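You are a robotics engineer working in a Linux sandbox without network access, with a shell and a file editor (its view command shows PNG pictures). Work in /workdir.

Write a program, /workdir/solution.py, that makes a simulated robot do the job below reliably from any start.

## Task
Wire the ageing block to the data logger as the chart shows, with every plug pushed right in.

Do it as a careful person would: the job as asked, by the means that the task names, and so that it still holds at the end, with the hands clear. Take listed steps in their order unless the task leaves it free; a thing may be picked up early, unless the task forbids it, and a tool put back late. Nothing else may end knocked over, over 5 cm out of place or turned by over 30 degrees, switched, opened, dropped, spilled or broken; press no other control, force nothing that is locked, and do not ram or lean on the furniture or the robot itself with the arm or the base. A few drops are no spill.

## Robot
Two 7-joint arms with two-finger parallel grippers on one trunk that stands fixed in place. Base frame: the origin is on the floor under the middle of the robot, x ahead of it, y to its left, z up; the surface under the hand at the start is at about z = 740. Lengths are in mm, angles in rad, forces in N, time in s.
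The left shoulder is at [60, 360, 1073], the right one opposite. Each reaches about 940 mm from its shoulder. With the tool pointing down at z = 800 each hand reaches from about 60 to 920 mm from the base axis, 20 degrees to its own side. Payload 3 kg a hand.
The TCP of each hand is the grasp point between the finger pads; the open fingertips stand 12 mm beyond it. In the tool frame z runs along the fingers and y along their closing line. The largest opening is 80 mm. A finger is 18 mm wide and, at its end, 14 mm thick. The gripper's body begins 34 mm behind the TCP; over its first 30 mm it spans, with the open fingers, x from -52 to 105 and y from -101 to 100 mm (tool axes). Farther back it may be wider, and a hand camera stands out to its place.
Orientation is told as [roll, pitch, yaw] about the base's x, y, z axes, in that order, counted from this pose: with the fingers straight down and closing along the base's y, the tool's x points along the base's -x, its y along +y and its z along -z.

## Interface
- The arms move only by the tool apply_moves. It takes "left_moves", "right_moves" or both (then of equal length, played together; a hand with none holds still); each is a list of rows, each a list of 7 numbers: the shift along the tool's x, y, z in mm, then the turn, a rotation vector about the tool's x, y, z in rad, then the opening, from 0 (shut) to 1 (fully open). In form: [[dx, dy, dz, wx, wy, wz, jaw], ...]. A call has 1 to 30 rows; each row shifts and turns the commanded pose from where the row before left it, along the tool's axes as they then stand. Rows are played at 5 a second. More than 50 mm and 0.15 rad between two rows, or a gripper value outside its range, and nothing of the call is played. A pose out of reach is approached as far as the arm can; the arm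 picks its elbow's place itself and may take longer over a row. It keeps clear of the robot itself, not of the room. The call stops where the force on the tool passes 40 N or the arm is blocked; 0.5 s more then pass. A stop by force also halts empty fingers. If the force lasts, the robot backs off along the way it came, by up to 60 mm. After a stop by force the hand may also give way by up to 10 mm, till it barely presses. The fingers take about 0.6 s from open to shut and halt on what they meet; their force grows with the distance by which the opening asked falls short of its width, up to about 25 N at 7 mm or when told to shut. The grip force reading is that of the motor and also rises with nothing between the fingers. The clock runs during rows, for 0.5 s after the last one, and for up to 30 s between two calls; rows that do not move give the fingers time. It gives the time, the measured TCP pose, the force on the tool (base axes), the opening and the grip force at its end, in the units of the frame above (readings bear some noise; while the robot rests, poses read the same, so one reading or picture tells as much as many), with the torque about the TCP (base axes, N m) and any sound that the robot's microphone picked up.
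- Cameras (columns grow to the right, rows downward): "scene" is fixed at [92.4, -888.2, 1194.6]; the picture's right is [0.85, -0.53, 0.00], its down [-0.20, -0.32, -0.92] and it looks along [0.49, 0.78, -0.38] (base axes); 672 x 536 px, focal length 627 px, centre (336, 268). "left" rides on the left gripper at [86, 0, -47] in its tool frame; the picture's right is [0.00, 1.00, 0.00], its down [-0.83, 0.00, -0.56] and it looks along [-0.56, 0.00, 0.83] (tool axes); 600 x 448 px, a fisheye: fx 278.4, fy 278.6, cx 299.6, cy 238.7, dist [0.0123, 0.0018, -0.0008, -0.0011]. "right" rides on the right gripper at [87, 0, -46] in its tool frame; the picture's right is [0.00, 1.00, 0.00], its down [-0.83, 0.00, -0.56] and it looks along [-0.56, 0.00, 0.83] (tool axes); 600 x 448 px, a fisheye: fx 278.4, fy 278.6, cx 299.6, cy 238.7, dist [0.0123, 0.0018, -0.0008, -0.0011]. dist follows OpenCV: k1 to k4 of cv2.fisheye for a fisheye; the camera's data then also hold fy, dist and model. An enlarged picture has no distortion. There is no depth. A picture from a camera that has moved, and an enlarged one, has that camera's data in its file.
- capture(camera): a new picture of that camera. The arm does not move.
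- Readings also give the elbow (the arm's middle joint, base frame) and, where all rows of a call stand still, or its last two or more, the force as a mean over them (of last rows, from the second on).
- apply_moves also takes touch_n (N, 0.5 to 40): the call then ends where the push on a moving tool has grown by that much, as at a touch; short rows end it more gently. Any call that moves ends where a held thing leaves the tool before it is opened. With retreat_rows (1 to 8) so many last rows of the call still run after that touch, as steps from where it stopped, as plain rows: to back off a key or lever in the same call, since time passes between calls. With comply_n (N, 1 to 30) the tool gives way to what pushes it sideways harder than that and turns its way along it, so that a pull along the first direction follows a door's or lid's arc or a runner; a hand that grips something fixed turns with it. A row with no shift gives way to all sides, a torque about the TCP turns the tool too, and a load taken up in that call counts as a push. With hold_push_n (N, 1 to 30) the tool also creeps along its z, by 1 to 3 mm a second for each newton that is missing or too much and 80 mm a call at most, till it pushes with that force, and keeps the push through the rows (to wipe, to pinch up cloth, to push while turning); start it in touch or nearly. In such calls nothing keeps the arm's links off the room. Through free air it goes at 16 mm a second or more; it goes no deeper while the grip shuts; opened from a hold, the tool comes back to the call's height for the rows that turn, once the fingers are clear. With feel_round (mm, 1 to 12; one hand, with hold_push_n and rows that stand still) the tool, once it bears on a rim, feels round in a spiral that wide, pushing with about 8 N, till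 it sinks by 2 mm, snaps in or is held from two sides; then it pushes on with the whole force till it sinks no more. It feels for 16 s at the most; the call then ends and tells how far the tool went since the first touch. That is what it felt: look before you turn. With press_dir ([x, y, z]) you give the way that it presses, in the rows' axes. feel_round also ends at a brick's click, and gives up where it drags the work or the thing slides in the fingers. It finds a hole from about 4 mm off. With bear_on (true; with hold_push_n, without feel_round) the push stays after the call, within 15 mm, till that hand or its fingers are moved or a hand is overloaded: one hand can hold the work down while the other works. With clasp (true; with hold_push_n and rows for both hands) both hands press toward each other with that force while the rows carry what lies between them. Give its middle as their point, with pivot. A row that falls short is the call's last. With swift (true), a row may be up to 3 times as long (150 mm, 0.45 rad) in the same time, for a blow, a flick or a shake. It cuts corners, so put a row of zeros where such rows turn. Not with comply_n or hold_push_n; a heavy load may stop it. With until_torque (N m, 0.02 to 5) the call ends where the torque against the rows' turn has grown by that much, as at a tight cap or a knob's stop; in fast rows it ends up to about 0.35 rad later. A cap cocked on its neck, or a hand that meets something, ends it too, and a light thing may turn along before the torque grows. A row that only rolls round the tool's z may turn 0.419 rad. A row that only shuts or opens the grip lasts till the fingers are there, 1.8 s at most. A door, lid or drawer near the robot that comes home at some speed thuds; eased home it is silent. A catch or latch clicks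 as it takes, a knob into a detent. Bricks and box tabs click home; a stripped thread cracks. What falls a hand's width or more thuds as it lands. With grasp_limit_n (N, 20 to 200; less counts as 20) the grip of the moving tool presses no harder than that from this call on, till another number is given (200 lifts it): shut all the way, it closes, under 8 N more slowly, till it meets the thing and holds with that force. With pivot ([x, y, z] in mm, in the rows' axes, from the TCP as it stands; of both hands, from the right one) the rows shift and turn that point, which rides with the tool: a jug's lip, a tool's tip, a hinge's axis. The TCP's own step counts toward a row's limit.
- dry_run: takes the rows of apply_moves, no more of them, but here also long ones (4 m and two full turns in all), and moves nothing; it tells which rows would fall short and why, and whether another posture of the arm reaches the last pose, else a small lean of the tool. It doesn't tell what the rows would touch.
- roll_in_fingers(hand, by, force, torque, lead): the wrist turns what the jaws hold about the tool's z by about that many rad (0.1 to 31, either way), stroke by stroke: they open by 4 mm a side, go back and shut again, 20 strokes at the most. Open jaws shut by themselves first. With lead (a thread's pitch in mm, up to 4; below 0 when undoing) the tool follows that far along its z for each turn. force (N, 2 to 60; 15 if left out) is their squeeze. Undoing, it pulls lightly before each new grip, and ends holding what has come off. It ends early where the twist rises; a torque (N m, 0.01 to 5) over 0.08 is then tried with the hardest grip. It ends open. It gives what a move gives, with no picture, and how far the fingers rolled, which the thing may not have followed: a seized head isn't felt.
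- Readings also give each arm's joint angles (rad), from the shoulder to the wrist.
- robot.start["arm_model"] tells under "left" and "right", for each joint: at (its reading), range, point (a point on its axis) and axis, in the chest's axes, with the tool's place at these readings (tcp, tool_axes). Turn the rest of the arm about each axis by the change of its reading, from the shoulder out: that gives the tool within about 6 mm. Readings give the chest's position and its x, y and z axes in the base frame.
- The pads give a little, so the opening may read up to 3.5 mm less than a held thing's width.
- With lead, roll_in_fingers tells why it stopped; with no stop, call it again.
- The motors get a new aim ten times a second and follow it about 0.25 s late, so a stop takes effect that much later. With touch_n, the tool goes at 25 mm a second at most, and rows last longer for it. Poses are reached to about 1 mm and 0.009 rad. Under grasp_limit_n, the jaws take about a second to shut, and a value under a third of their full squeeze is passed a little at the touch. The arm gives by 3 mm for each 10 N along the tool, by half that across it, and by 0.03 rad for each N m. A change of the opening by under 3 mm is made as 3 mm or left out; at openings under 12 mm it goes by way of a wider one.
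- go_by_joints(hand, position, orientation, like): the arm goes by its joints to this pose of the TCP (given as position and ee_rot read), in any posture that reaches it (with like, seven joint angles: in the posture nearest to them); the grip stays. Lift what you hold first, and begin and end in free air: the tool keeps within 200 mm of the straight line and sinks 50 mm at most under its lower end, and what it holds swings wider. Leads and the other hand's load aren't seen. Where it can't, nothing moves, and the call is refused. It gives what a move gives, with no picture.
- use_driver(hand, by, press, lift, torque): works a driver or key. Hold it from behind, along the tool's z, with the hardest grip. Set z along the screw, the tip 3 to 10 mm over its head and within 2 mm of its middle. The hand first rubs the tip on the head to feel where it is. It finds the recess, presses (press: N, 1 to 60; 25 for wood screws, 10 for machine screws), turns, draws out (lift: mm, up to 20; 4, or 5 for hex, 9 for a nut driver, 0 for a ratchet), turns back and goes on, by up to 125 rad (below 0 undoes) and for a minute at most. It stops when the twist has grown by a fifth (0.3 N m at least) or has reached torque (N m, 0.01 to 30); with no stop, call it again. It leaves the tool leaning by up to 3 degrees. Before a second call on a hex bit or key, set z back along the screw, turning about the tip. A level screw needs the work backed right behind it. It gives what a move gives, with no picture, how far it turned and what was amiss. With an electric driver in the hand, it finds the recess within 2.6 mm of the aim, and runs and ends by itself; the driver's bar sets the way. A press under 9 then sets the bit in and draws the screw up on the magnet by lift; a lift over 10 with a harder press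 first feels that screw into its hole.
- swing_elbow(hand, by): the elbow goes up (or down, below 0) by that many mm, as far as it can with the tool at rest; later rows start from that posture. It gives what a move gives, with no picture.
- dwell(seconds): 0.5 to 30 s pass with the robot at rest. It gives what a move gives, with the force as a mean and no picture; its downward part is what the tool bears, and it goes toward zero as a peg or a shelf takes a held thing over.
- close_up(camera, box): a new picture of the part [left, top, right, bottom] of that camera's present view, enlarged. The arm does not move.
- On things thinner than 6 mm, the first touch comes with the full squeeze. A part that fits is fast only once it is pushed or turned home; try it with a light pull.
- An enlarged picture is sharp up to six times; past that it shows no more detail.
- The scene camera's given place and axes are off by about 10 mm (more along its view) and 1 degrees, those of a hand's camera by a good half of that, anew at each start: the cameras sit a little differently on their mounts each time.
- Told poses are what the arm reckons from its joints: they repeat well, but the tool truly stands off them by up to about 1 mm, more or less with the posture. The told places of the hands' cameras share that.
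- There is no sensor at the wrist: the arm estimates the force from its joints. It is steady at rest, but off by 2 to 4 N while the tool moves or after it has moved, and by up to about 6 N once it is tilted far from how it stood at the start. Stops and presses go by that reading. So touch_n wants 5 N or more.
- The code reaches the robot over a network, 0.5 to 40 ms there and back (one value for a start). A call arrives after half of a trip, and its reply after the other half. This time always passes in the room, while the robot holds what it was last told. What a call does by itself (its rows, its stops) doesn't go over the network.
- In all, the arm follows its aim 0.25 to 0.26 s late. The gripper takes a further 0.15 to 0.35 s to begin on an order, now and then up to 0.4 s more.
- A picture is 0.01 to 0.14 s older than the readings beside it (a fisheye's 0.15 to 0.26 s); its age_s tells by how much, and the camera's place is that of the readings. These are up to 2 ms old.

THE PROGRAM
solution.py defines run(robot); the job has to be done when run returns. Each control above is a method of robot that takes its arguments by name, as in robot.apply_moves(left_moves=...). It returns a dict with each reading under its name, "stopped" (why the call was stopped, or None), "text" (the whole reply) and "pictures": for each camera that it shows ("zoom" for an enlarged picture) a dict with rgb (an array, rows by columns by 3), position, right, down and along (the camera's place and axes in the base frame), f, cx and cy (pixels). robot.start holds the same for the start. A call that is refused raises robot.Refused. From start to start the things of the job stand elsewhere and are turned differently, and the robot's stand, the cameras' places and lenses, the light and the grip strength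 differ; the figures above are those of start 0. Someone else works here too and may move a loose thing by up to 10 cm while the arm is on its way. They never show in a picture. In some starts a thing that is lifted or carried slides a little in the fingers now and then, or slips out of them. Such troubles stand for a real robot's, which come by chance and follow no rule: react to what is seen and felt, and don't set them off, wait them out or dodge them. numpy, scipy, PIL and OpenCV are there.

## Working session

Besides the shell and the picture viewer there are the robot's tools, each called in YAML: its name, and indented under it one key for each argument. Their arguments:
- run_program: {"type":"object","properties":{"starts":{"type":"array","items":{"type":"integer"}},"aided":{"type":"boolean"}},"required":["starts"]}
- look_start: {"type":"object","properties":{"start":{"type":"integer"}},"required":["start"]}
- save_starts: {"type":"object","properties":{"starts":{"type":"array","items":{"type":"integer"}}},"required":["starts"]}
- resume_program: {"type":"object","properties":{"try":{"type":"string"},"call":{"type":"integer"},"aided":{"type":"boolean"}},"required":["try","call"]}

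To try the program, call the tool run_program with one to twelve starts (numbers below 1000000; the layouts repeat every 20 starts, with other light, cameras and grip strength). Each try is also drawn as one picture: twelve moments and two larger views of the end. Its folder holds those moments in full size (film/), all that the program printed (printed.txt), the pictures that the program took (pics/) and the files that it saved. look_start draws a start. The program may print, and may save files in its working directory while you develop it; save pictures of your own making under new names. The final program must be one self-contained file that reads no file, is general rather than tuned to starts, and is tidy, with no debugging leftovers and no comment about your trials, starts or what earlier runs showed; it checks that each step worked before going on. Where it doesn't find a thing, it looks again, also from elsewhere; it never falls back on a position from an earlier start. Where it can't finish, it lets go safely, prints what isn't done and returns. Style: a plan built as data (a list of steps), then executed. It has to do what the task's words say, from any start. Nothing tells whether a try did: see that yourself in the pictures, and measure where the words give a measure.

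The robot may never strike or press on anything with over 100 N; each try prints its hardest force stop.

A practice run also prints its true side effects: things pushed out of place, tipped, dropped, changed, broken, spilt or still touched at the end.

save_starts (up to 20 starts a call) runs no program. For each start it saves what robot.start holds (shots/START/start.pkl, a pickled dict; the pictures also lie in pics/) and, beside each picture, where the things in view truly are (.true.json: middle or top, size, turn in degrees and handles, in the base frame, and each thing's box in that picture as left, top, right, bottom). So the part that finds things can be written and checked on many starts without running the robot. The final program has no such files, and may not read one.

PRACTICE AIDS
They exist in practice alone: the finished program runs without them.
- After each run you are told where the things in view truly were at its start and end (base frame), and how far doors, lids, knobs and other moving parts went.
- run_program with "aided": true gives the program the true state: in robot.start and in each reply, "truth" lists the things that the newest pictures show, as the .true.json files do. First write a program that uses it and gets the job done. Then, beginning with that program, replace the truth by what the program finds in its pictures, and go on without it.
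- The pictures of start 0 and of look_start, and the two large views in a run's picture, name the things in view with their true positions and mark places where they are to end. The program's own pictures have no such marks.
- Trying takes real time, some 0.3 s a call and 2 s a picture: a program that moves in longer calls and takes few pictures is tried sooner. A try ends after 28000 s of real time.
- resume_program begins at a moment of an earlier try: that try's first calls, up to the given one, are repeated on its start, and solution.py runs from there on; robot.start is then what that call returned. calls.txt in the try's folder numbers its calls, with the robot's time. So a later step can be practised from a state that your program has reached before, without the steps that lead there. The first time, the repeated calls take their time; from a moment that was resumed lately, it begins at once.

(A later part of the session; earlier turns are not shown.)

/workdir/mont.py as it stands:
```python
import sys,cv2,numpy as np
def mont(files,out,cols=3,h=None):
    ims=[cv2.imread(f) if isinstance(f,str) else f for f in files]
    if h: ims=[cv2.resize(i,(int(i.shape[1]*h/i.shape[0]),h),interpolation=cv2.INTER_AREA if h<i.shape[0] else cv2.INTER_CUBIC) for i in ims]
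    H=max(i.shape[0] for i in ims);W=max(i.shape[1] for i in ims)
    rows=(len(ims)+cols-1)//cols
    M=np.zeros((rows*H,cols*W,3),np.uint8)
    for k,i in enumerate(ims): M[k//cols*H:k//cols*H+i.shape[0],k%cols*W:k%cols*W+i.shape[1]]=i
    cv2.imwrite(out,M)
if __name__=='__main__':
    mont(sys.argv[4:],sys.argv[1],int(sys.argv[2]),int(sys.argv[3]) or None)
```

```bash
cd /workdir && cat src/g_fetch.py
```

```text
# ---------------------------------------------------------------- getting hold of a plug

GRIP_HEIGHT = 16.2      # of the TCP over the face that a plug lies on
GRIP_OPENING, PINCH_OPENING, PASS_OPENING = 29.0, 16.0, 44.0
HOVER = 85.0
PULL_HEIGHT = 26.0      # pinching fingers pass over loose plugs
CARRY_HEIGHT = 125.0    # a held plug passes over the logger
CORD_SPAN = 400.0       # how far a plug may be taken from the other one's socket
MEETING_HEIGHT = 200.0
MEETING_REACH = 480.0   # the hands need this much room before the trunk to meet


@dataclass
class Grip:
    """A way to hold a plug from above.  The default one, on a flat plug, is the one for plugging in."""
    hand: Hand
    about: float = 0.0      # the hand's yaw from the plug's heading
    lean: float = 20.0
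    forward: float = -7.0   # the TCP from the middle of the plug's body

    def pose(self, plug, roll=0.0):
        up = -tool_axes(plug.heading, 0.0, roll)[:, 2]
        position = plug.centre + self.forward * ahead(plug.heading) + (GRIP_HEIGHT - plug.half[2]) * up
        return Pose(position, plug.heading + self.about, self.lean, -roll if self.about else roll)

    def on(self, plug):
        """The hand's pose; None if it is out of reach."""
        return self.hand.fitted(self.pose(plug))


def nose_grips(hand):
    """Grips on the broad faces of a plug's front, which leave its sides free for the other hand."""
    return [Grip(hand, 0.0, -20.0, 16.0), Grip(hand, 180.0, 20.0, 16.0)]


def carrying_grips(hand):
    return [Grip(hand, 0.0, 0.0, 0.0), Grip(hand), Grip(hand, 180.0, 0.0, 0.0), Grip(hand, 180.0, 20.0, 7.0)]


def holds_plug(hand, on_side=False):
    """Whether the shut fingers stand as far apart as a plug is broad."""
    return abs(hand.width + 0.7 - (PLUG_HEIGHT if on_side else PLUG_WIDTH)) < 1.4


def trailed(plug, length, start, end):
    """Where a plug comes to lie when its cord, held `length` from it, is drawn from `start` to `end`."""
    def following(point, leader, slack):
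        way = at_height(point, 0) - at_height(leader, 0)
        return point - way * max(0.0, 1.0 - slack / (np.linalg.norm(way) + 1e-9))

    back = PLUG_LENGTH / 2 + RELIEF_LENGTH
    centre, tail = plug.centre, plug.point(-back)
    for point in np.linspace(start, end, 12):
        tail = following(tail, point, length - back)
        centre = following(centre, tail, back)
    return Plug(plug.colour, centre, bearing(centre - tail)).lying()


class Fetcher(Bench):
    """The skills that get a plug off the table into a hand."""

    def __init__(self, robot):
        super().__init__(robot)
        self.held = None        # (grip, the plug as it was picked up) while a hand holds one
        self.snags = []         # places on the table where a grip has failed
        self.felt = None        # a plug that the fingers found to lie otherwise than it looked
        self.goes = 0           # how often the present plug has been gone for

    def fetch(self, colour, socket, placers):
        """Get a plug of this colour into the first of the grips `placers` that can take it to the socket."""
        seat = self.seat(socket, gap=-8)
        for _ in range(6):
            table, plugs = self.find_plugs(colour)
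            if not plugs:
                self.reel_in(colour)
                continue
            plugs = sorted(map(self.as_felt, plugs), key=lambda plug: np.linalg.norm(plug.centre - seat.centre))
            allowed, self.goes = 16 + 25 * self.goes, self.goes + 1
            plugs_free = [plug for plug in plugs if not self.snagged(plug.centre)]
            for placer, plug in product(placers, plugs_free):
                for grip in nose_grips(self.other(placer.hand)) if plug.on_side else [placer]:
                    if (self.in_the_way(table, table.low, grip, plug) < 12
                            and self.in_the_way(table, table.empty, grip, plug) < allowed and self.can_take(grip, plug, 4.0)
                            and self.can_bring(grip, plug, self.meeting(plug) if plug.on_side else seat)):
                        self.pick(grip, plug)
                        if plug.on_side:
                            self.hand_over(placer)
                        return
            if not self.relay(table, plugs_free, placers[0]):
                self.draw_out(plugs, placers[0])
        raise Trouble(f"no {colour} plug could be brought within reach")

    def as_felt(self, plug):
        known = self.felt and np.linalg.norm((plug.centre - self.felt.centre)[:2]) < 12
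        return plug.lying(self.felt.on_side) if known else plug

    @staticmethod
    def in_the_way(table, layer, grip, plug):
        """How much of the table, where the fingers come down beside a plug, is not in a layer."""
        pose = grip.pose(plug)
        return table.outside(layer | table.behind([plug.solid()]), pose.position + 9 * pose.axes[:, 2],
                             plug.heading, 26, GRIP_OPENING + 31)

    def snagged(self, point):
        return any(np.linalg.norm((point - snag)[:2]) < 8 for snag in self.snags)

    def can_take(self, grip, plug, margin):
        """Whether a hand reaches a plug on the table and has room there."""
        pose = grip.on(plug)
        return bool(pose and grip.hand.fitted(pose.at(CARRY_HEIGHT))
                    and self.clearance([pose, pose.shifted(40 * UP)], GRIP_OPENING) > margin)

    def can_bring(self, grip, plug, place):
        start, end = grip.on(plug), grip.on(place)
        return bool(end) and self.manages(grip.hand, start.shifted(HOVER * UP), start, *self.haul(start, end), end)

    def tethered(self, colour, point, slack=0.0):
        """Whether a point is too far from the socket that holds the lead's other plug."""
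        return any(np.linalg.norm(point - self.seat(socket).centre) > CORD_SPAN - slack
                   for socket, held in self.plugged.items() if held == colour)

    def pick(self, grip, plug):
        """Look at the plug once more from just above it, then take it."""
        hand = grip.hand
        view = self.look_from(hand, grip.on(plug).shifted(HOVER * UP), opening=GRIP_OPENING)
        seen, contrast = fit_plug(view, likeness(view.rgb / hand.shade, plug.colour), plug, (3, 3, 0, 5, 0))
        pose = grip.on(seen)
        self.snags.append(plug.centre)
        if contrast < 0.15 or pose is None:
            raise Trouble(f"the {plug.colour} plug is no longer where it was seen")
        hand.move(pose.shifted(25 * UP), stride=15)
        hand.feel(pose, stride=5, touch_n=7, settle=1)
        if hand.tool[0][2] > pose.position[2] + 3.5:
            raise Trouble(f"the fingers met something above the {plug.colour} plug")
        hand.set_opening(0)
        if not holds_plug(hand, plug.on_side):
            width = hand.width
            if holds_plug(hand, not plug.on_side) and not self.felt:
                self.felt = seen.lying(not plug.on_side)
                self.snags.pop()
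            hand.set_opening(max(GRIP_OPENING, width + 4))
            raise Trouble(f"the fingers shut to {width:.0f} mm, not as on the {plug.colour} plug that was seen")
        self.snags.pop()
        self.held, self.felt = (grip, seen), None
        self.lying[plug.colour] = [other for other in self.lying[plug.colour]
                                   if np.linalg.norm(other.centre - plug.centre) > 15]

    def haul(self, start, end):
        """The stations that take a held plug from one pose to over another, round the front of the boxes."""
        start, end = start.at(CARRY_HEIGHT), end.at(CARRY_HEIGHT)
        lane = min(box.middle[0] for box in self.boxes) - 130
        back, over = (pose.shifted([min(0.0, lane - pose.position[0]), 0, 0]) for pose in (start, end))
        for route in ([start, end], [start, back, end]):
            poses = [pose for here, there in zip(route, route[1:]) for pose in here.steps_to(there, 20)]
            if self.clearance([pose.shifted(25 * (ahead(pose.yaw) - UP)) for pose in poses], PLUG_WIDTH) > 5:
                return route
        return [start, back, over, end]

    def carry(self, place):
        """Bring the held plug to over a place."""
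        grip, plug = self.held
        if grip.on(place) is None:
            raise Trouble(f"the {grip.hand.name} hand does not reach where the {plug.colour} plug is to go")
        grip.hand.move(*self.haul(grip.hand.pose, grip.on(place)), stride=25, settle=2)
        if grip.hand.width < PLUG_HEIGHT - 3:
            raise Trouble(f"the {plug.colour} plug has left the fingers")

    @staticmethod
    def lay_down(hand, pose):
        hand.feel(pose.shifted(25 * UP), stride=15)
        hand.feel(pose, stride=5, touch_n=7)
        hand.set_opening(hand.width + 9)
        hand.move(hand.pose.shifted(50 * UP), stride=20)

    def put_down(self, spot):
        grip, plug = self.held
        spot = spot.lying(plug.on_side)
        self.lying[spot.colour].insert(0, spot)
        self.carry(spot)
        self.held = None
        self.lay_down(grip.hand, grip.on(spot).shifted(UP))

    def relay(self, table, plugs, taker):
        """Move a plug, held any way round, to a bare spot where `taker` works; tells whether that could be done."""
        grips = [grip for pair in zip(*map(carrying_grips, (taker.hand, self.other(taker.hand)))) for grip in pair]
        holds = [(grip, plug) for grip, plug in product(grips, plugs)
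                 if self.can_take(grip, plug, 4.0) and self.in_the_way(table, table.low, grip, plug) < 12]
        table = holds and self.map_round(self.forecourt)
        if not table:
            return False
        spots = [Plug(plugs[0].colour, self.forecourt + [forward, left, 0], heading).lying()
                 for forward, left, heading in product(range(-90, 91, 18), range(-340, 341, 20), (-30, 0, 30))]
        spots.sort(key=lambda spot: 4 * table.outside(table.bare, spot.centre, spot.heading, 64, 68)
                   + table.outside(table.bare, spot.centre, spot.heading, 110, 100)
                   + 4 * abs(spot.heading) + np.linalg.norm(spot.centre - plugs[0].centre))
        spots = list(islice((spot for spot in spots if not self.tethered(spot.colour, spot.centre)
                             and self.can_take(taker, spot, 20.0)), 150))
        for grip, plug in holds:
            turners = nose_grips(self.other(taker.hand)) if plug.on_side else [taker]
            for spot in islice((spot for spot in spots if self.can_take(grip, spot, 10.0)
                                and any(self.can_take(turner, spot, 10.0) for turner in turners)), 3):
                if self.can_bring(grip, plug, spot) and (grip.hand is taker.hand or self.can_bring(taker, spot, spot)):
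                    self.pick(grip, plug)
                    self.put_down(spot)
                    return True
        return False

    # ------------------------------------------------------------ from hand to hand

    def meeting(self, plug):
        """The place in the air where both hands take hold of a plug."""
        x, y, _ = self.forecourt
        return replace(plug, centre=at_height((max(x, MEETING_REACH), y), MEETING_HEIGHT), heading=0.0)

    def at_meeting(self, grip, plug):
        """A hand's pose there.  Each is rolled to its own side, so that the two stand at right angles."""
        return replace(grip.pose(self.meeting(plug), -45.0 * grip.hand.side), yaw=-grip.about * grip.hand.side)

    @staticmethod
    def aside(hand, pose):
        """A station between a hand's home and its pose at the meeting place."""
        return replace(pose.shifted([0, 260 * hand.side, 80]), roll=pose.roll / 2)

    def join(self, taker):
        """Bring the held plug to the meeting place, where the other hand takes hold of it too."""
        giver, plug = self.held
        self.carry(replace(plug, centre=self.forecourt, heading=0.0))
        giver.hand.move(giver.on(self.meeting(plug)), self.at_meeting(giver, plug), stride=25)
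        pose = self.at_meeting(taker, replace(plug, on_side=not plug.on_side))
        taker.hand.move(self.aside(taker.hand, pose), pose.backed(80), pose.backed(35), opening=PASS_OPENING)
        stopped = taker.hand.feel(pose, stride=5, touch_n=9, settle=1)
        if not stopped:
            taker.hand.set_opening(0)
        if stopped or not holds_plug(taker.hand, not plug.on_side):
            self.part(taker.hand)
            raise Trouble(f"the {taker.hand.name} hand did not get hold of the {plug.colour} plug in the other one")

    def part(self, leaver):
        """One hand lets go at the meeting place and leaves; the other one rights itself."""
        leaver.set_opening(PASS_OPENING)
        pose = leaver.pose
        leaver.move(pose.backed(80), stride=20)
        leaver.move(self.aside(leaver, pose), leaver.home)
        leaver.unwind()
        keeper = self.other(leaver)
        keeper.move(replace(keeper.pose, roll=0.0))

    def hand_over(self, taker):
        """A plug that lay on its side is flat in the hand that takes it from the side."""
        giver, plug = self.held
        self.join(taker)
        self.held = taker, Plug(plug.colour, self.forecourt, 0.0).lying()
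        self.part(giver.hand)

    def level(self):
        """The other hand squares the plug by its broad faces while the fingers take a new hold."""
        hand = self.held[0].hand
        self.join(nose_grips(self.other(hand))[0])
        hand.set_opening(GRIP_OPENING)
        hand.set_opening(0)
        self.part(self.other(hand))

    # ------------------------------------------------------------ by the cord

    def pinches(self, table, course):
        """(cost, hand, pose, length of cord up to the plug, its heading there) for places to pinch a cord."""
        free = table.bare | table.under(course)
        for index in range(3, len(course), 2):
            (point, heading), length = course[index], 32 + 6 * index
            for hand in self.hands.values() if not self.snagged(point) else ():
                for skew, about, lean in product((0, -25, 25, -45, 45), (0, 180), (0, 20)):
                    pose = hand.fitted(Pose(at_height(point, 13.5 + lean / 10), heading + skew + about, lean))
                    if pose and self.clearance([pose, pose.shifted(40 * UP)], PINCH_OPENING) > 5:
                        litter = table.outside(free, point, pose.yaw, 24, PINCH_OPENING + 30)
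                        yield abs(skew) + 2 * litter, hand, pose, length, heading
                        break

    def awkwardness(self, table, free, spot, taker):
        """How badly a plug would lie at a spot."""
        room = min(30.0, self.clearance([taker.pose(spot)], GRIP_OPENING))
        reach = 0 if taker.on(spot) else 40 if Grip(self.other(taker.hand)).on(spot) else 100
        return (5 * (30 - room) + reach + table.outside(free, spot.centre, spot.heading, 60, 70) / 6
                + table.outside(table.top, spot.centre - [50, 0, 0], 0, 100, 100) / 15)

    def can_pull_to(self, hand, end):
        fitted = hand.fitted(end)
        return fitted and abs(fitted.yaw - end.yaw) < 1 and end.position[0] > 260 and self.clearance([end], 0) > 4

    def pulls(self, table, plug, taker):
        """(cost, hand, stations, spot): for the best few pinches, the straight pulls that do most good."""
        course = table.cord(plug)[:50]
        free = table.bare | table.behind([plug.solid()]) | table.under(course[:40])
        pinches = [(cost + 0.3 * length, hand, pose, length, heading)
                   for cost, hand, pose, length, heading in self.pinches(table, course)]
        for cost, hand, pinch, length, heading in sorted(pinches, key=lambda pinch: pinch[0])[:6]:
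            rated = []
            for turn in range(-150, 181, 30):
                for distance in range(40, 281, 30):
                    end = pinch.at(PULL_HEIGHT).shifted(-distance * ahead(heading + turn))
                    if not self.can_pull_to(hand, end) or self.tethered(plug.colour, end.position, length - 40):
                        break
                    spot = trailed(plug, length, pinch.position, end.position)
                    if np.linalg.norm(spot.centre - plug.centre) > 25:
                        rated.append((cost + 0.4 * (distance + abs(turn)) + self.awkwardness(table, free, spot, taker),
                                      hand, [pinch, pinch.at(PULL_HEIGHT), end], spot))
            yield from sorted(rated, key=lambda pull: pull[0])[:2]

    def draw_out(self, plugs, taker):
        """Pull a plug that the hands cannot get at toward the open, by its cord."""
        table = self.map_round(plugs[0].centre - [70, 0, 0])
        pulls = [pull for plug in plugs if table for pull in self.pulls(table, plug, taker)]
        for _, hand, stations, spot in sorted(pulls, key=lambda pull: pull[0]):
            if self.pull(hand, *stations):
                self.lying[spot.colour] = [spot]
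                return
        self.snags.clear()
        raise Trouble(f"the {plugs[0].colour} lead lies where the hands get at neither plug nor cord")

    def reel_in(self, colour):
        """Follow a lead from its socket to where it goes out of sight, and draw that part toward the boxes."""
        seats = [self.seat(socket, colour) for socket, held in self.plugged.items() if held == colour]
        table = seats and self.map_round(seats[0].centre - [140, 0, 0])
        course = table.cord(seats[0]) if table else []
        pulls = []
        for cost, hand, pinch, length, _ in self.pinches(table, course) if course else ():
            for forward, left in product(range(-20, 61, 20), range(-400, 401, 25)):
                end = replace(pinch, position=at_height(self.forecourt + [forward, left, 0], 60))
                gain = (end.position - pinch.position)[0] + 0.3 * abs((end.position - pinch.position)[1])
                if length > 6 * len(course) - 90 and gain > 50 and np.linalg.norm(end.position - seats[0].centre) < length - 25:
                    pulls.append((cost / 4 - gain, hand, pinch, end))
        for _, hand, pinch, end in sorted(pulls, key=lambda pull: pull[0])[:60]:
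            if self.can_pull_to(hand, end.at(17)) and self.pull(hand, pinch, pinch.at(60).shifted([20, 0, 0]), end):
                return
        raise Trouble(f"no loose {colour} plug was found")

    def pull(self, hand, pinch, *stations):
        """Pinch a cord and take it through some stations; tells whether the arm could do that."""
        if not self.manages(hand, pinch.shifted(HOVER * UP), pinch, *stations):
            return False
        self.snags.append(pinch.position)
        self.travel(hand, pinch.shifted(HOVER * UP), opening=PINCH_OPENING)
        hand.move(pinch.shifted(20 * UP), stride=12)
        hand.feel(pinch, stride=5, touch_n=7)
        hand.set_opening(0)
        if hand.width > 1.0:
            hand.feel(*stations, stride=15)
        self.lay_down(hand, hand.pose.at(17))
        return True
```

```bash
cd /workdir && cat src/h_wiring.py src/i_plan.py devrun.py; cat sm2; cat lgn
```

```text
# ---------------------------------------------------------------- plugging in

RELEASE_OPENING = 27.0
HOLD_FORCE = 28.0
SEATED_GAP = 2.5        # a plug that is seen farther from the face is not right in
HAND_GAP = 15.0         # between the two arms

# A plug jams when it is over 2 degrees askew, and its cord tends to tip it nose up in the fingers.
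# It is offered with each of these changes of lean, and squared up by the other hand at each None.
LEANS = [1.0, None, 1.0, -2.0, None, 1.0]


class Wirer(Fetcher):
    """The skills that get a plug into its socket."""

    def __init__(self, robot):
        super().__init__(robot)
        self.proud = {}         # socket: how far its plug stands out

    def unfinished(self):
        """(colour, socket) for each plug that is not known to be right in."""
        return [(colour, socket) for colour, sockets in self.wiring.items() for socket in sockets
                if socket not in self.plugged or socket in self.proud]

    def connect(self, colour, socket):
        if (colour, socket) not in self.unfinished():
            return
        self.make_room(socket)
        if socket in self.proud:
            self.unplug(socket)
        else:
            self.fetch(colour, socket, self.placers(socket))
        self.insert(socket)
        self.goes, self.snags = 0, []

    def placers(self, socket):
        """The grips that reach a socket.  At the logger, the first leaves the other hand room to hold it."""
        if socket in self.block.sockets:
            first = self.hand_for(self.seat(socket).centre)
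        else:
            first = self.hands["left" if self.logger.sockets.index(socket) < 3 else "right"]
        grips = [grip for grip in (Grip(first), Grip(self.other(first))) if grip.on(self.seat(socket, gap=-8))]
        if not grips:
            raise Trouble(f"neither hand reaches socket {socket}")
        return grips

    def unplug(self, socket):
        """Draw out a plug that stands proud, so that it can be put in afresh."""
        grip, colour = self.placers(socket)[0], self.plugged[socket]
        hand = grip.hand
        self.relocate(hand, self.box_of(socket))
        pose = grip.on(self.seat(socket, gap=self.proud[socket]))
        if pose is None:
            raise Trouble(f"the hand no longer gets to socket {socket}")
        self.travel(hand, pose.at(CARRY_HEIGHT), opening=RELEASE_OPENING)
        hand.move(pose.shifted(25 * UP), stride=15)
        hand.move(pose, stride=5, touch_n=9)
        hand.set_opening(0)
        del self.plugged[socket], self.proud[socket]
        if not holds_plug(hand):
            raise Trouble(f"there is no plug to take hold of at socket {socket}")
        self.held = grip, Plug(colour, self.forecourt, 0.0).lying()
        hand.move(pose.shifted(-30 * ahead(pose.yaw)), stride=5)

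    def crowding(self, logger, sockets):
        """For each socket, how much more room the hand needs beside the other box."""
        boxes, grip = ((self.block, logger), (logger, self.block)), Grip(self.hands["left"])
        return np.array([max(0.0, 8.0 - least_gap(grip.pose(box.seat(socket)).solids(0)[:1], other.solids()[:1]))
                         for socket in sockets for box, other in boxes if socket in box.sockets])

    def make_room(self, socket):
        """The hand is wider than a socket row's margin, so the other box must not stand too proud."""
        waiting = [socket] + [other for box in self.boxes for other in box.sockets if other not in self.plugged]
        weights = np.r_[10.0, np.full(len(waiting) - 1, 0.5)]
        for _ in range(10):
            if self.crowding(self.logger, [socket])[0] < 3.0:
                return
            self.nudge(lambda logger: weights @ self.crowding(logger, waiting) + self.strayed(logger) ** 2 / 60)
        raise Trouble(f"there is no room for the hand at socket {socket}")

    def strayed(self, logger):
        """How far the logger is from its first place; a degree of turn counts as 1.6 mm."""
        return max(np.linalg.norm(logger.centre - self.logger_start.centre),
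                   1.6 * abs(logger.heading - self.logger_start.heading))

    def restore_logger(self):
        for _ in range(6):
            if self.strayed(self.logger) < 38:
                return
            self.nudge(self.strayed)
        raise Trouble("the logger is not back in its place")

    def nudge(self, cost):
        """One stroke of the shut fingers against the logger's top edge, the one that lowers `cost` most."""
        self.relocate(self.hands["right"], self.logger)
        others = [solid for thing in (self.block, self.chart) for solid in thing.solids()]
        best, choice = cost(self.logger), None
        for way, left in product((1, -1), range(-80, 81, 20)):
            logger, (start, end) = self.logger, self.logger.stroke(way, left, 24)
            hand = next((hand for hand in (self.hands["right"], self.hands["left"])
                         if hand.fitted(start.at(SAFE_HEIGHT)) and hand.fitted(end)), None)
            if hand is None or self.clearance(start.at(SAFE_HEIGHT).steps_to(start, 20), 0) < 3:
                continue
            room = min(4.0, least_gap(logger.solids(), others))
            for length in range(4, 130, 4):
                logger = logger.pushed(way, left, 4)
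                if least_gap(logger.solids(), others) < room:
                    break
                if cost(logger) + 0.05 * length < best:
                    best, choice = cost(logger) + 0.05 * length, (hand, way, left, length)
        if choice is None:
            raise Trouble("the logger cannot be shifted the way it has to go")
        hand, way, left, length = choice
        start, end = self.logger.stroke(way, left, min(length, 36))
        if not hand.fitted(end):
            start, end = self.logger.stroke(way, left, 24)
        self.travel(hand, start.at(SAFE_HEIGHT), opening=0)
        hand.move(start, stride=10, touch_n=12)
        hand.feel(end, stride=4)
        hand.unlock()
        hand.move(start, start.at(SAFE_HEIGHT), stride=20)
        self.relocate(hand, self.logger)

    def holds(self, hand, socket):
        """Routes to poses in which a hand's open fingers bear on the logger's lid beside the other hand, best first."""
        logger, placer = self.logger, self.other(hand)
        forward, left = ahead(logger.heading), leftward(logger.heading)
        line = (logger.socket(socket) - logger.middle) @ left
        taken = placer.solids(Grip(placer).pose(logger.seat(socket, gap=5)), PLUG_WIDTH)
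        obstacles = self.obstacles()
        choices = product(range(-80, 81, 20), (-48, -40, -30, -15, 0, 15, 30), (0, -25, 25), range(0, 360, 15))
        for side, lean, depth, yaw in sorted(choices, key=lambda hold: abs(hold[0] - line) + 1.5 * abs(hold[1]) + abs(hold[2]) / 5):
            tips = 47 * np.abs(leftward(yaw))
            pose = hand.fitted(Pose(at_height(logger.centre + depth * forward + side * left, BOX_HEIGHT + 14),
                                    logger.heading + yaw, lean))
            if pose is None or abs(depth) + tips[0] > 48 or abs(side) + tips[1] > 93:
                continue
            over = pose.shifted(35 * UP)
            route = [over.shifted(hand.side * 220 * left + 30 * UP), over, pose]
            if (hand.fitted(over) and least_gap(hand.solids(pose, FULL_OPENING), taken) > HAND_GAP
                    and least_gap(pose.solids(FULL_OPENING)[:4], obstacles) > 5
                    and all(least_gap(hand.solids(step, FULL_OPENING), taken) > HAND_GAP
                            and least_gap(step.solids(FULL_OPENING), obstacles) > 5 for step in hand.path(route[:2], 40, 30))):
                yield route

    def hold_logger(self, hand, socket):
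        """Press the logger down with one hand; returns that hand's way back, or None if it has no room."""
        for aside, over, pose in islice(self.holds(hand, socket), 12):
            if hand.manages([aside, over, pose]):
                hand.move(aside, over, pose.shifted(10 * UP), opening=FULL_OPENING)
                hand.feel(pose.shifted(-6 * UP), stride=3, touch_n=8)
                hand.bear_down(HOLD_FORCE)
                return [over, aside, hand.home]
        return None

    def insert(self, socket):
        _, plug = self.held
        for lean in LEANS:
            if lean is None:
                self.level()
            elif self.offer(socket, lean):
                return
        raise Trouble(f"the {plug.colour} plug did not snap into socket {socket}")

    def offer(self, socket, lean):
        """One go at pushing the held plug home; tells whether it was heard to snap in."""
        grip, plug = self.held
        hand, helper = grip.hand, self.other(grip.hand)
        self.carry(self.seat(socket, gap=60))
        box = self.note_boxes(hand.look(), self.box_of(socket))
        if box is None:
            raise Trouble(f"the {self.box_of(socket).name} is not where it was")
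        home, way = grip.on(self.seat(socket)), ahead(box.heading)
        if home is None or self.crowding(self.logger, [socket])[0] > 7.0:
            raise Trouble(f"the hand no longer gets to socket {socket}")
        home = replace(home, lean=home.lean + lean)
        gate = home.shifted(-38 * way)
        hand.move(gate.at(CARRY_HEIGHT), gate.shifted(15 * UP), gate, gate.shifted(16 * way), stride=10, settle=1)
        way_back = socket in self.logger.sockets and self.hold_logger(helper, socket)
        hand.feel_for_hole(way)
        gap = (home.position - hand.tool[0]) @ way
        entered = gap < 8 or gap < PIN_LENGTH and "sank" in (hand.reply["stopped"] or "")
        snapped = entered and self.push_home(hand, way, firm=bool(way_back) or socket in self.block.sockets)
        if snapped:
            self.plugged[socket], self.held = plug.colour, None
            self.let_go(hand, way)
        else:
            hand.move(hand.pose.shifted(-30 * way), stride=5)
        if way_back:
            helper.move(*way_back)
            helper.unwind()
        return snapped

    @staticmethod
    def push_home(hand, way, firm):
        """One push from where the pins have entered, and more of them if the box stands firm."""
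        start = hand.pose
        for depth in (10, 13, 16) if firm else (11,):
            if hand.heard("snap") or hand.feel(start.shifted(depth * way), stride=6 if firm else 20, settle=1):
                break
        return hand.heard("snap")

    @staticmethod
    def let_go(hand, way):
        hand.move(replace(hand.pose, position=hand.tool[0] + 0.5 * way), settle=1)
        hand.set_opening(RELEASE_OPENING)
        hand.move(hand.pose.shifted(40 * UP - 8 * way), stride=12)

    def gaps(self, box, back, lean):
        """For the sockets of a box in which the right plug is seen: how far it stands out."""
        hand = self.hand_for(box.middle)
        pose = Pose(at_height(box.middle - back * ahead(box.heading), 160), box.heading, lean)
        view = self.look_from(hand, pose, opening=FULL_OPENING)
        if not self.note_boxes(view, box):
            self.relocate(hand, box)
            return {}
        gaps = {}
        for socket in set(box.sockets) & set(self.plugged):
            seat = self.seat(socket, self.plugged[socket])
            plug, contrast = fit_plug(view, likeness(view.rgb / hand.shade, seat.colour),
                                      self.seat(socket, seat.colour, 4), (6, 0.5, 0.2, 1, 1))
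            if contrast > 0.12:
                gaps[socket] = (seat.centre - plug.centre) @ seat.axes[:, 0]
        return gaps

    def inspect(self):
        """Look along both socket rows; a plug that is in doubt is looked at from elsewhere too."""
        for sockets in (self.block.sockets, self.logger.sockets):
            gaps = {socket: np.inf for socket in sockets if socket in self.plugged}
            for back, lean in ((70, 15), (40, 0), (100, 25)):
                if any(gap > SEATED_GAP for gap in gaps.values()):
                    for socket, gap in self.gaps(self.box_of(sockets[0]), back, lean).items():
                        gaps[socket] = min(gaps[socket], gap)
            for socket, gap in gaps.items():
                self.proud.pop(socket, None)
                if gap == np.inf:
                    print(f"the {self.plugged.pop(socket)} plug is no longer in socket {socket}")
                elif gap > SEATED_GAP:
                    print(f"the plug in socket {socket} stands out by {gap:.0f} mm")
                    self.proud[socket] = gap

    def recover(self):
        """Put back whatever a hand still holds, bring both hands clear and see where the logger is."""
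        holder = self.held and self.held[0].hand
        if holder and holder.width < PLUG_HEIGHT - 3:
            self.held = holder = None
        for hand in self.hands.values():
            hand.unlock()
            if hand is not holder:
                if hand.opening == 0 and hand.width > 1.0:
                    hand.set_opening(hand.width + 6)
                hand.feel(hand.pose.at(max(SAFE_HEIGHT, hand.pose.position[2] - TABLE)), stride=15)
                self.park(hand)
        if holder:
            holder.feel(replace(holder.pose.shifted(-20 * ahead(holder.pose.yaw)), roll=0.0), stride=10)
            self.put_down(self.held[1])
        if self.logger_start:
            self.relocate(self.hands["right"], self.logger)

    def withdraw(self):
        """Bring the hands clear; a plug that could not be put back is set down where it is."""
        if self.held:
            hand, self.held = self.held[0].hand, None
            hand.feel(hand.pose.at(GRIP_HEIGHT), stride=10, touch_n=7)
            hand.set_opening(hand.width + 9)
        for hand in self.hands.values():
            self.park(hand)


# ---------------------------------------------------------------- the plan

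SURVEY = [("calibrate", "left"), ("calibrate", "right"), ("study_chart",), ("survey_leads",)]
CHECKS = [("restore_logger",), ("inspect",)]
ROUNDS, TRIES = 3, 4


def wiring_steps(bench):
    """The leads nearest the boxes go first, each to the nearer box first.

    A lead that lies crosswise goes first to the box behind its plugs, or its bend would swing off the table.
    """
    def order(connection):
        colour, socket = connection
        plug, *_ = bench.lying.get(colour) or [Plug(colour, bench.forecourt + [0, 999, 0], 0.0)]
        way = bench.seat(socket).centre - plug.centre
        return (abs(plug.centre[1] - bench.forecourt[1]), colour,
                way @ ahead(plug.heading) if abs(plug.heading) > 50 else np.linalg.norm(way))

    return [("connect", *connection) for connection in sorted(bench.unfinished(), key=order)]


def attempt(bench, step):
    """Carry out one step, tidying up after each failure; tells whether it worked."""
    name, *arguments = step
    for _ in range(TRIES):
        try:
            if bench.troubled:
                bench.recover()
                bench.troubled = False
            getattr(bench, name)(*arguments)
            return True
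        except (Trouble, bench.refusal) as trouble:
            print(f"{' '.join(step)}: {trouble}")
            bench.troubled = True
    return False


def wire(bench):
    """Go through the plan till every plug is seen to be in; returns what is left undone."""
    for step in SURVEY:
        if not attempt(bench, step):
            return [f"nothing is wired, as the step '{' '.join(step)}' failed"]
    for _ in range(ROUNDS):
        failed = [step for step in wiring_steps(bench) + CHECKS if not attempt(bench, step)]
        undone = [f"the {colour} plug is not right in socket {socket}" for colour, socket in bench.unfinished()]
        undone += [f"the step '{step[0]}' failed" for step in CHECKS if step in failed]
        if not undone:
            break
    return undone


def run(robot):
    bench = Wirer(robot)
    undone = wire(bench)
    if not attempt(bench, ("withdraw",)):
        bench.troubled = False
        if not attempt(bench, ("withdraw",)):
            undone.append("the hands are not clear")
    print("not done: " + "; ".join(undone) if undone else "done: every plug was heard to snap in and is seen in its socket")
"""dev driver"""
import sys,time; sys.path.insert(0,'/workdir')
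from rec import *
import core
from core import *
np.set_printoptions(precision=1,suppress=True)
def LL(*a): L(*[round(float(x),2) if isinstance(x,(float,np.floating)) else x for x in a])
core.L=LL
def P(*a): L('!!',*a)
core.print=P
def show(x):
    return x.name if isinstance(x,Hand) else (x.hand.name,x.about,x.lean) if isinstance(x,Grip) else (x.centre,round(float(x.heading)),'SIDE'*x.on_side) if isinstance(x,Plug) else (x.position,round(float(x.yaw)),x.lean) if isinstance(x,Pose) else x if isinstance(x,(str,float)) else ''
def trace(name):
    f=getattr(Wirer,name)
    def g(s,*a,**k):
        LL('  >',name,*map(show,a))
        o=f(s,*a,**k)
        if name=='pick' and s.hands['left'].robot.truth and PEEK: a[0].hand.look()
        return o
    setattr(Wirer,name,g)
PEEK=True
for n in('pick','pull','put_down','nudge','level','hand_over','reel_in','offer','unplug','recover'): trace(n)
_look=Hand.look
def look(h,box=None):
    v=_look(h,box)
    if h.opening==0 and h.width>15:
        for t in h.robot.truth:
            if 'plug' in t['name'] and np.linalg.norm(np.array(t['centre'])-v.tool[0])<30:
                A=body_axes(h.pose.yaw); LL('  > held',(np.array(t['centre'])-v.tool[0])@A-[11,0,-9.7],t['tilt']-90)
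    return v
Hand.look=look
def dev(robot,resume=None,stop=999,prep=None):
    r=Rec(robot); t0=time.time(); L('T0',time.strftime('%H:%M:%S')); k=[0]; B=[]
    W=core.Wirer; att=core.attempt
    def mk(_):
        core.Wirer=W; b=W(r)
        if resume:
            fresh=b; b=restore(r,*resume); k[0]=resume[1]; core.SURVEY=[]
            for n,v in vars(fresh).items():
                if not hasattr(b,n): setattr(b,n,v)
        if prep: prep(b)
        B.append(b); return b
    class Stop(Exception): pass
    def at(b,s):
        if k[0]>=stop: raise Stop
        if b.wiring and b.lying: checkpoint(b,r,k[0])
        k[0]+=1; L('==',s,'t',max(h.reply.get('time_s',0) for h in b.hands.values()))
        o=att(b,s)
        if not o: P('FAILED',s)
        return o
    core.Wirer=mk; core.attempt=at
    try: core.run(r)
    except Stop: pass
    b=B[0]
    P('plugged',''.join(sorted(b.plugged)),'strayed',b.logger_start and round(b.strayed(b.logger)),'real',round(time.time()-t0),'cpu',round(time.process_time()),time.strftime('%H:%M:%S'))
    print(len(b.plugged))
_gaps=Wirer.gaps
def gaps(s,*a):
    o=_gaps(s,*a); LL('  > gaps',{k:round(float(v),1) for k,v in sorted(o.items())}); return o
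Wirer.gaps=gaps

def begin(robot):
    r=Rec(robot); L('T0',time.strftime('%H:%M:%S')); b=Wirer(r)
    for s in SURVEY[:3]: assert attempt(b,s)
    return r,b
def startno(): return int(os.getcwd().split('start')[-1])
#!/bin/bash
# compact: per step, the actions and troubles
for d in /workdir/runs/$1*; do python - $d <<'P'
import sys,re,os
d=sys.argv[1]; out=''; k=0
ab=dict(pick='p',pull='u',put_down='d',nudge='n',level='L',hand_over='H',reel_in='R',offer='o',unplug='X',recover='r')
msgs={}
for l in open(d+'/log.txt'):
    if l.startswith('== checkpoint'): k=int(l.split()[2])
    elif l.startswith("== ("):
        w=re.findall(r"'(\w+)'",l)[:-0 or None]
        if k: out+=f' {k}:'+(w[1][:3]+w[2] if w[0]=='connect' else w[0][:4])+'='
    elif l.startswith('  > '): out+=ab.get(l.split()[1],'')
    elif 'passed its limit' in l: out+='F'
    elif l.startswith('!! FAILED'): out+='#'
    elif l.startswith('!! ') and 'chart:' not in l and 'plugged' not in l and not l.startswith('!! done'):
        m=re.sub(r'\d+|red|yellow|green|blue|black','',l.split(': ',1)[-1].strip())[:90]; out+='!%s'%chr(97+msgs.setdefault(m,len(msgs))).upper().replace('','')+'.'
    elif l.startswith('!! plugged'): out+=' | '+' '.join(l.split()[2:7])
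print(os.path.basename(d)[4:],out); 
for m,i in msgs.items(): print('     ',chr(65+i),m)
P
done
#!/bin/bash
# lgn run fromcall tocall [width]
f=/workdir/runs/$1/log.txt; a=$(grep -n "^#$2 " $f | cut -d: -f1); b=$(grep -n "^#$3 " $f | cut -d: -f1); ./lg $1 $a ${b:-99999} ${4:-150} | grep -v ' dry every'
```

```bash
cd /workdir; cat rec.py; cat dv.py; cat lays.py | head -40; ls runs | tail -14; ./sm2 034 | cut -c1-400
```

```text
"""dev: robot proxy that logs and records"""
import pickle,numpy as np,os,time,builtins,sys,traceback
LOG=open('log.txt','a',buffering=1)
def L(*a): print(*a,file=LOG)
class Rec:
    def __init__(s,robot):
        s._r=robot; s.start=robot.start; s.Refused=robot.Refused; s.n=0; s.npic=0; s.truth=[]
        s.f=open('rec.pkl','wb'); pickle.dump(('start',{},dict(robot.start)),s.f)
    def __getattr__(s,name):
        fn=getattr(s._r,name)
        def call(**k):
            o=fn(**k); s.n+=1
            pickle.dump((name,k,o),s.f); s.f.flush()
            who=[f.name for f in traceback.extract_stack()[:-1] if f.filename.endswith('core.py') and f.name not in('move','feel','fly','look','run','look_from','travel')][-2:]
            if name=='apply_moves':
                h='left' if 'left_moves' in k else 'right'
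                L(f'#{s.n}','/'.join(who),h[0],len(k[h+'_moves']),o[h+'_position'],np.degrees(o[h+'_ee_rot']).round().astype(int).tolist(),'F',o[h+'_force'],'w',o[h+'_gripper_width'],o['stopped'] or '',[l for l in o['text'].split('\n') if 'sound' in l or 'heard' in l or 'felt' in l or 'short' in l] or '')
            elif name=='dry_run': L(f'#{s.n}','dry',o['text'][:150])
            elif name=='go_by_joints': L(f'#{s.n}','/'.join(who),name,o[k['hand']+'_position'],o[k['hand']+'_joint angles'])
            else: L(f'#{s.n}','/'.join(who),name,k.get('camera',''))
            s.truth=o.get('truth',s.truth)
            return o
        return call
def checkpoint(b,r,tag):
    for h in b.hands.values(): h.robot=None
    b.refusal=None
    rep={n:h.reply for n,h in b.hands.items()}
    pickle.dump((r.n,b),open(f'state_{tag}.pkl','wb'))
    for h in b.hands.values(): h.robot=r
    b.refusal=r.Refused
    L(f'== checkpoint {tag} call {r.n}')
def restore(r,tr,tag):
    r.n,b=pickle.load(open(f'/workdir/runs/{tr}/state_{tag}.pkl','rb'))
    for h in b.hands.values(): h.robot=r
    b.refusal=r.Refused
    return b
import sys,glob,pickle,json,importlib.util,numpy as np,cv2,time
def build():
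    s=''.join(open(f).read() for f in sorted(glob.glob('/workdir/src/*.py')))
    open('/workdir/core.py','w').write(s)
build()
sys.path.insert(0,'/workdir')
from core import *
import core
from mont import mont
def vload(f,h='right',mount=np.zeros(7)):
    p=pickle.load(open(f,'rb')); r=p['read']
    return View(p,(np.array(r[h+'_position']),Rotation.from_euler('xyz',r[h+'_ee_rot']).as_matrix()@np.diag([-1.,1,-1])),mount)
np.set_printoptions(precision=2,suppress=True,linewidth=200)
from dv import *
from lay import boxes
COL=dict(red=(40,40,220),yellow=(0,200,230),green=(40,150,40),blue=(220,110,30),black=(20,20,20))
def things(i):
    T=json.load(open(f'data/{i}/truth.json'))
    for f in glob.glob(f'shots/{i}/pics/*.true.json')+glob.glob(f'shots/{i}/*.true.json'):
        j=json.load(open(f)); j=j['things'] if isinstance(j,dict) and 'things' in j else j
        T=T+[t for t in j if isinstance(t,dict)]
    out=[]
    for t in T:
        if not any(o['name']==t['name'] and np.linalg.norm(np.array(o['centre'])-t['centre'])<10 for o in out): out.append(t)
    return out
def schem(i,S=.33):
    im=np.full((int(750*S),int(1400*S),3),225,np.uint8)
    px=lambda p:(int((700-p[1])*S*16),int((950-p[0])*S*16))
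    for t in things(i):
        n=t['name']
        if 'lead' in n:
            c=t['corners']; cv2.polylines(im,[np.int32([px(p) for p in c])],True,COL[n.split()[0]],1,cv2.LINE_AA,4)
        elif 'size' in t:
            h=t['yaw']+90; c=np.array(t['centre'])
            if 'plug' in n:
                P=[c+a*ahead(h)+b*leftward(h) for a,b in((-21,-11),(13,-11),(28,0),(13,11),(-21,11))]
                cv2.fillPoly(im,[np.int32([px(p) for p in P])],COL[n.split()[0]],cv2.LINE_AA,4)
            elif n in('ageing block','data logger'):
                P=[c+a*ahead(h)+b*leftward(h) for a,b in((-60,-105),(60,-105),(60,105),(-60,105))]
                cv2.fillPoly(im,[np.int32([px(p) for p in P])],(150,150,150) if 'block' in n else (130,90,70),cv2.LINE_AA,4)
            elif 'chart' in n:
                P=[c+a*ahead(h)+b*leftward(h) for a,b in((-88,-125),(74,-125),(74,125),(-88,125))]
                cv2.polylines(im,[np.int32([px(p) for p in P])],True,(100,100,100),1,cv2.LINE_AA,4)
    cv2.line(im,px((400,700)),px((400,-700)),(200,200,200),1,8,4); cv2.line(im,px((200,0)),px((950,0)),(200,200,200),1,8,4)
    cv2.putText(im,str(i),(3,16),0,.6,(0,0,0),2); cv2.rectangle(im,(0,0),im.shape[1::-1],(0,0,0),1)
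    return im
if __name__=='__main__': mont([schem(i) for i in range(20)],'v/m.png',4)
033_start50
033_start51
034_start40
034_start41
034_start42
034_start43
034_start44
034_start45
034_start46
034_start47
034_start48
034_start49
034_start50
034_start51
start40  4:greC=upo 5:gre4=pdpo 6:red2=nnupo 7:redA=upo 8:bluD=po 9:blu5=pdpo 10:bla3=upo 11:blaE=po 12:yelB=po!A.rdpo!A.rd!B.rupo!A.# 13:yel1=rd!B.r!B.r!B.rpo 14:rest= 15:insp= 16:yelB=pdpo 17:rest= 18:insp= 19:with= | 12345ABCDE strayed 31 real 1428
      A the ageing block is not where it was
      B the right arm stopped: it fell short
start41  4:greC=po 5:gre4=updupdpo 6:red2=upoL!A.rdp!B.rupo 7:redA=pdupHo 8:bluD=nnpo 9:blu5=uuupoLooLo!C.rdupd!D.rpdpHoLo 10:bla3=po 11:blaE=po 12:yelB=po 13:yel1=poFLo 14:rest=n 15:insp=!E. 16:redA=upo!F.rdpo!F.rdpo!F.rdpo!F.# 17:rest=rd 18:insp= 19:redA=po 20:rest= 21:insp= 22:with= | 12345ABCDE strayed 33 real 2597
      A the left hand did not get hold of the  plug in the other one
      B the fingers shut to  mm, not as on the  plug that was seen
      C the  plug did not snap into socket 
      D the right arm stopped: stopped in row  (right hand): the held thing left the tool; the com
      E !! the  plug is no longer in socket A
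      F the ageing block is not where it was
start42  4:greC=po 5:gre4=po 6:red2=upo 7:redA=po 8:bluD=npdpo 9:blu5=po 10:yelB=upo 11:yel1=updpo 12:bla3=po 13:blaE=nuuuuupoL!A.rdpo!B.rdnp!C.ruupHo 14:rest= 15:insp= 16:with= | 12345ABCDE strayed 31 real 1738
      A the right hand did not get hold of the  plug in the other one
      B the hand no longer gets to socket E
      C the  plug is no longer where it was seen
start43  4:greC=po 5:gre4=po 6:bluD=upo 7:blu5=upo 8:red2=nupo 9:redA=upo 10:bla3=po 11:blaE=po 12:yelB=po 13:yel1=po 14:rest= 15:insp= 16:with= | 12345ABCDE strayed 19 real 1095
start44  4:greC=pd!A.rupo 5:gre4=!B.r!B.r!B.r!B.# 6:red2=rnuupoLo 7:redA=upo 8:bluD=po 9:blu5=updpo 10:bla3=upoL!C.rdpo 11:blaE=upo 12:yelB=po 13:yel1=npo 14:rest= 15:insp= 16:gre4=!B.r!B.r!B.r!B.# 17:rest=r 18:insp= 19:gre4=!B.r!B.r!B.r!B.# 20:rest=r 21:insp= 22:with=!D. | 1235ABCDE strayed 10 real 1607
      A the left arm stopped: stopped in row  (left hand): the held thing left the tool; the comma
      B the  lead lies where the hands get at neither plug nor cord
      C the left hand did not get hold of the  plug in the other one
      D the  plug is not right in socket 
start45 !A.r 4:greC=po 5:gre4=pdpo 6:bluD=po 7:blu5=po 8:red2=po 9:redA=pdpo 10:bla3=po!B.rdpo 11:blaE=po 12:yelB=po 13:yel1=po 14:rest= 15:insp= 16:with= | 12345ABCDE strayed 4 real 1061
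      A the right camera's pictures disagree by . mm
      B the data logger is not where it was
start46  4:greC=po 5:gre4=po 6:red2=npo 7:redA=po 8:bluD=upo 9:blu5=upo 10:bla3=po 11:blaE=uupo 12:yelB=po 13:yel1=nn!A.rn!A.rn!A.rn!A.# 14:rest=r 15:insp= 16:yel1=n!A.rn!A.rn!A.rn!A.# 17:rest=r 18:insp= 19:yel1=n!A.rn!A.rn!A.rn!A.# 20:rest=r 21:insp= 22:with=!B. | 2345ABCDE strayed 29 real 1069
      A the logger cannot be shifted the way it has to go
      B the  plug is not right in socket 
start47  4:greC=uupo 5:gre4=uupo 6:yelB=pdpo 7:yel1=np!A.ruuuuupo 8:bluD=uuuupo 9:blu5=uuuuu!B.ruuuuuu!C.ruuuupo 10:red2=upo 11:redA=uuuupHo 12:bla3=poLo!D.rdpo!D.rdpo!D.rduuuuuu!C.# 13:blaE=ruuupo 14:rest= 15:insp= 16:bla3=upo 17:rest= 18:insp=!E. 19:bla3=XoF 20:rest= 21:insp= 22:with= | 12345ABCDE strayed 5 real 3038
      A the fingers shut to  mm, not as on the  plug that was seen
      B the  lead lies where the hands get at neither plug nor cord
      C no  plug could be brought within reach
      D the data logger is not where it was
      E !! the plug in socket  stands out by  mm
start48  4:greC=po 5:gre4=po 6:bluD=nnn!A.rn!A.rn!A.rn!A.# 7:blu5=rpdpo 8:red2=upo 9:redA=pdpoFL!B.rduuu!C.r!D.r!D.# 10:bla3=r!D.r!D.r!D.r!D.# 11:blaE=r!D.r!D.r!D.r!D.# 12:yelB=r!D.r!D.r!D.r!D.# 13:yel1=r!D.r!D.r!D.r!D.# 14:rest=r!D.r!D.r!D.r!D.# 15:insp=r!D.r!D.r!D.r!D.# 16:redA=r!D.r!D.r!D.r!D.# 17:bluD=r!D.r!D.r!D.r!D.# 18:bla3=r!D.r!D.r!D.r!D.# 19:blaE=r!D.r!D.r!D.r!D.# 20:yelB=r!D.r!D.r!D.r!D
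      A the logger cannot be shifted the way it has to go
      B the right hand did not get hold of the  plug in the other one
      C the  lead lies where the hands get at neither plug nor cord
      D the ageing block and the data logger were not both found
      E the  plug is not right in socket A; the  plug is not right in socket B; the  plug is not r
start49  4:greC=uuuuuu!A.ruupo 5:gre4=!B.r!B.r!B.r!B.# 6:bluD=rnpo 7:blu5=uuuuuu!A.ruuuuuu!A.ruuuuuu!A.rpo 8:red2=po 9:redA=upo 10:bla3=po 11:blaE=po 12:yelB=po 13:yel1=uuuuuu!A.ruuuuuu!A.ruuuupdu!A.ruupoFLo!C.# 14:rest=rd 15:insp= 16:yel1=npo 17:gre4=!B.r!B.r!B.r!B.# 18:rest=rn!D.rn!D.rn!D.rn!D.# 19:insp=r 20:gre4=!B.r!B.r!B.r!B.# 21:rest=rn!D.rn!D.rn!D.rn!D.# 22:insp=r 23:with=!E. | 1235ABCDE st
      A no  plug could be brought within reach
      B the  lead lies where the hands get at neither plug nor cord
      C the hand no longer gets to socket 
      D the logger cannot be shifted the way it has to go
      E the  plug is not right in socket ; the step 'restore_logger' failed
start50  4:greC=uupo 5:gre4=uuuuuu!A.r!B.r!B.r!B.# 6:red2=rpo 7:redA=uuupdpo 8:bluD=po 9:blu5=po 10:yelB=uuuuuu!A.r!B.r!B.r!B.# 11:yel1=r!B.r!B.r!B.r!B.# 12:bla3=rpo 13:blaE=po 14:rest= 15:insp= 16:gre4=R!C.r!B.r!B.r!B.# 17:yel1=r!B.r!B.r!B.r!B.# 18:yelB=r!B.r!B.r!B.r!B.# 19:rest=r 20:insp=!B.r!B.r!B.r!B.# 21:gre4=r!B.r!B.r!B.r!B.# 22:yel1=r!B.r!B.r!B.r!B.# 23:yelB=r!B.r!B.r!B.r!B.# 24:rest=r 25:i
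      A no  plug could be brought within reach
      B the right arm stopped: it fell short
      C no loose  plug was found
      D the  plug is not right in socket B; the  plug is not right in socket ; the  plug is not ri
start51  4:greC=uuuuuu!A.rupo 5:gre4=pduuuuu!A.ruuuuuu!A.ruuuupdpo 6:red2=nn!B.rn!B.rn!B.rn!B.# 7:redA=rpdpo 8:yelB=upo 9:yel1=n!B.rn!B.rn!B.rn!B.# 10:bluD=rupo 11:blu5=uuuuuu!A.ruuuuuu!A.ruuuuuu!A.ruuuuuu!A.# 12:bla3=rpo 13:blaE=pdp!C.ruuuuuu!A.rpoFLo 14:rest= 15:insp= 16:red2=n!B.rn!B.rn!B.rn!B.# 17:yel1=rn!B.rn!B.rn!B.rn!B.# 18:blu5=ruuuuuu!A.ruuuuuu!A.ruuuuuu!D.ruuuuuFu!A.# 19:rest=r 20:insp=!
      A no  plug could be brought within reach
      B the logger cannot be shifted the way it has to go
      C the fingers shut to  mm, not as on the  plug that was seen
      D the left arm stopped: it fell short
      E !! the plug in socket B stands out by  mm
      F the  plug did not snap into socket 
      G the ageing block is not where it was
      H the  plug is not right in socket B; the  plug is not right in socket ; the step 'restore_l
```

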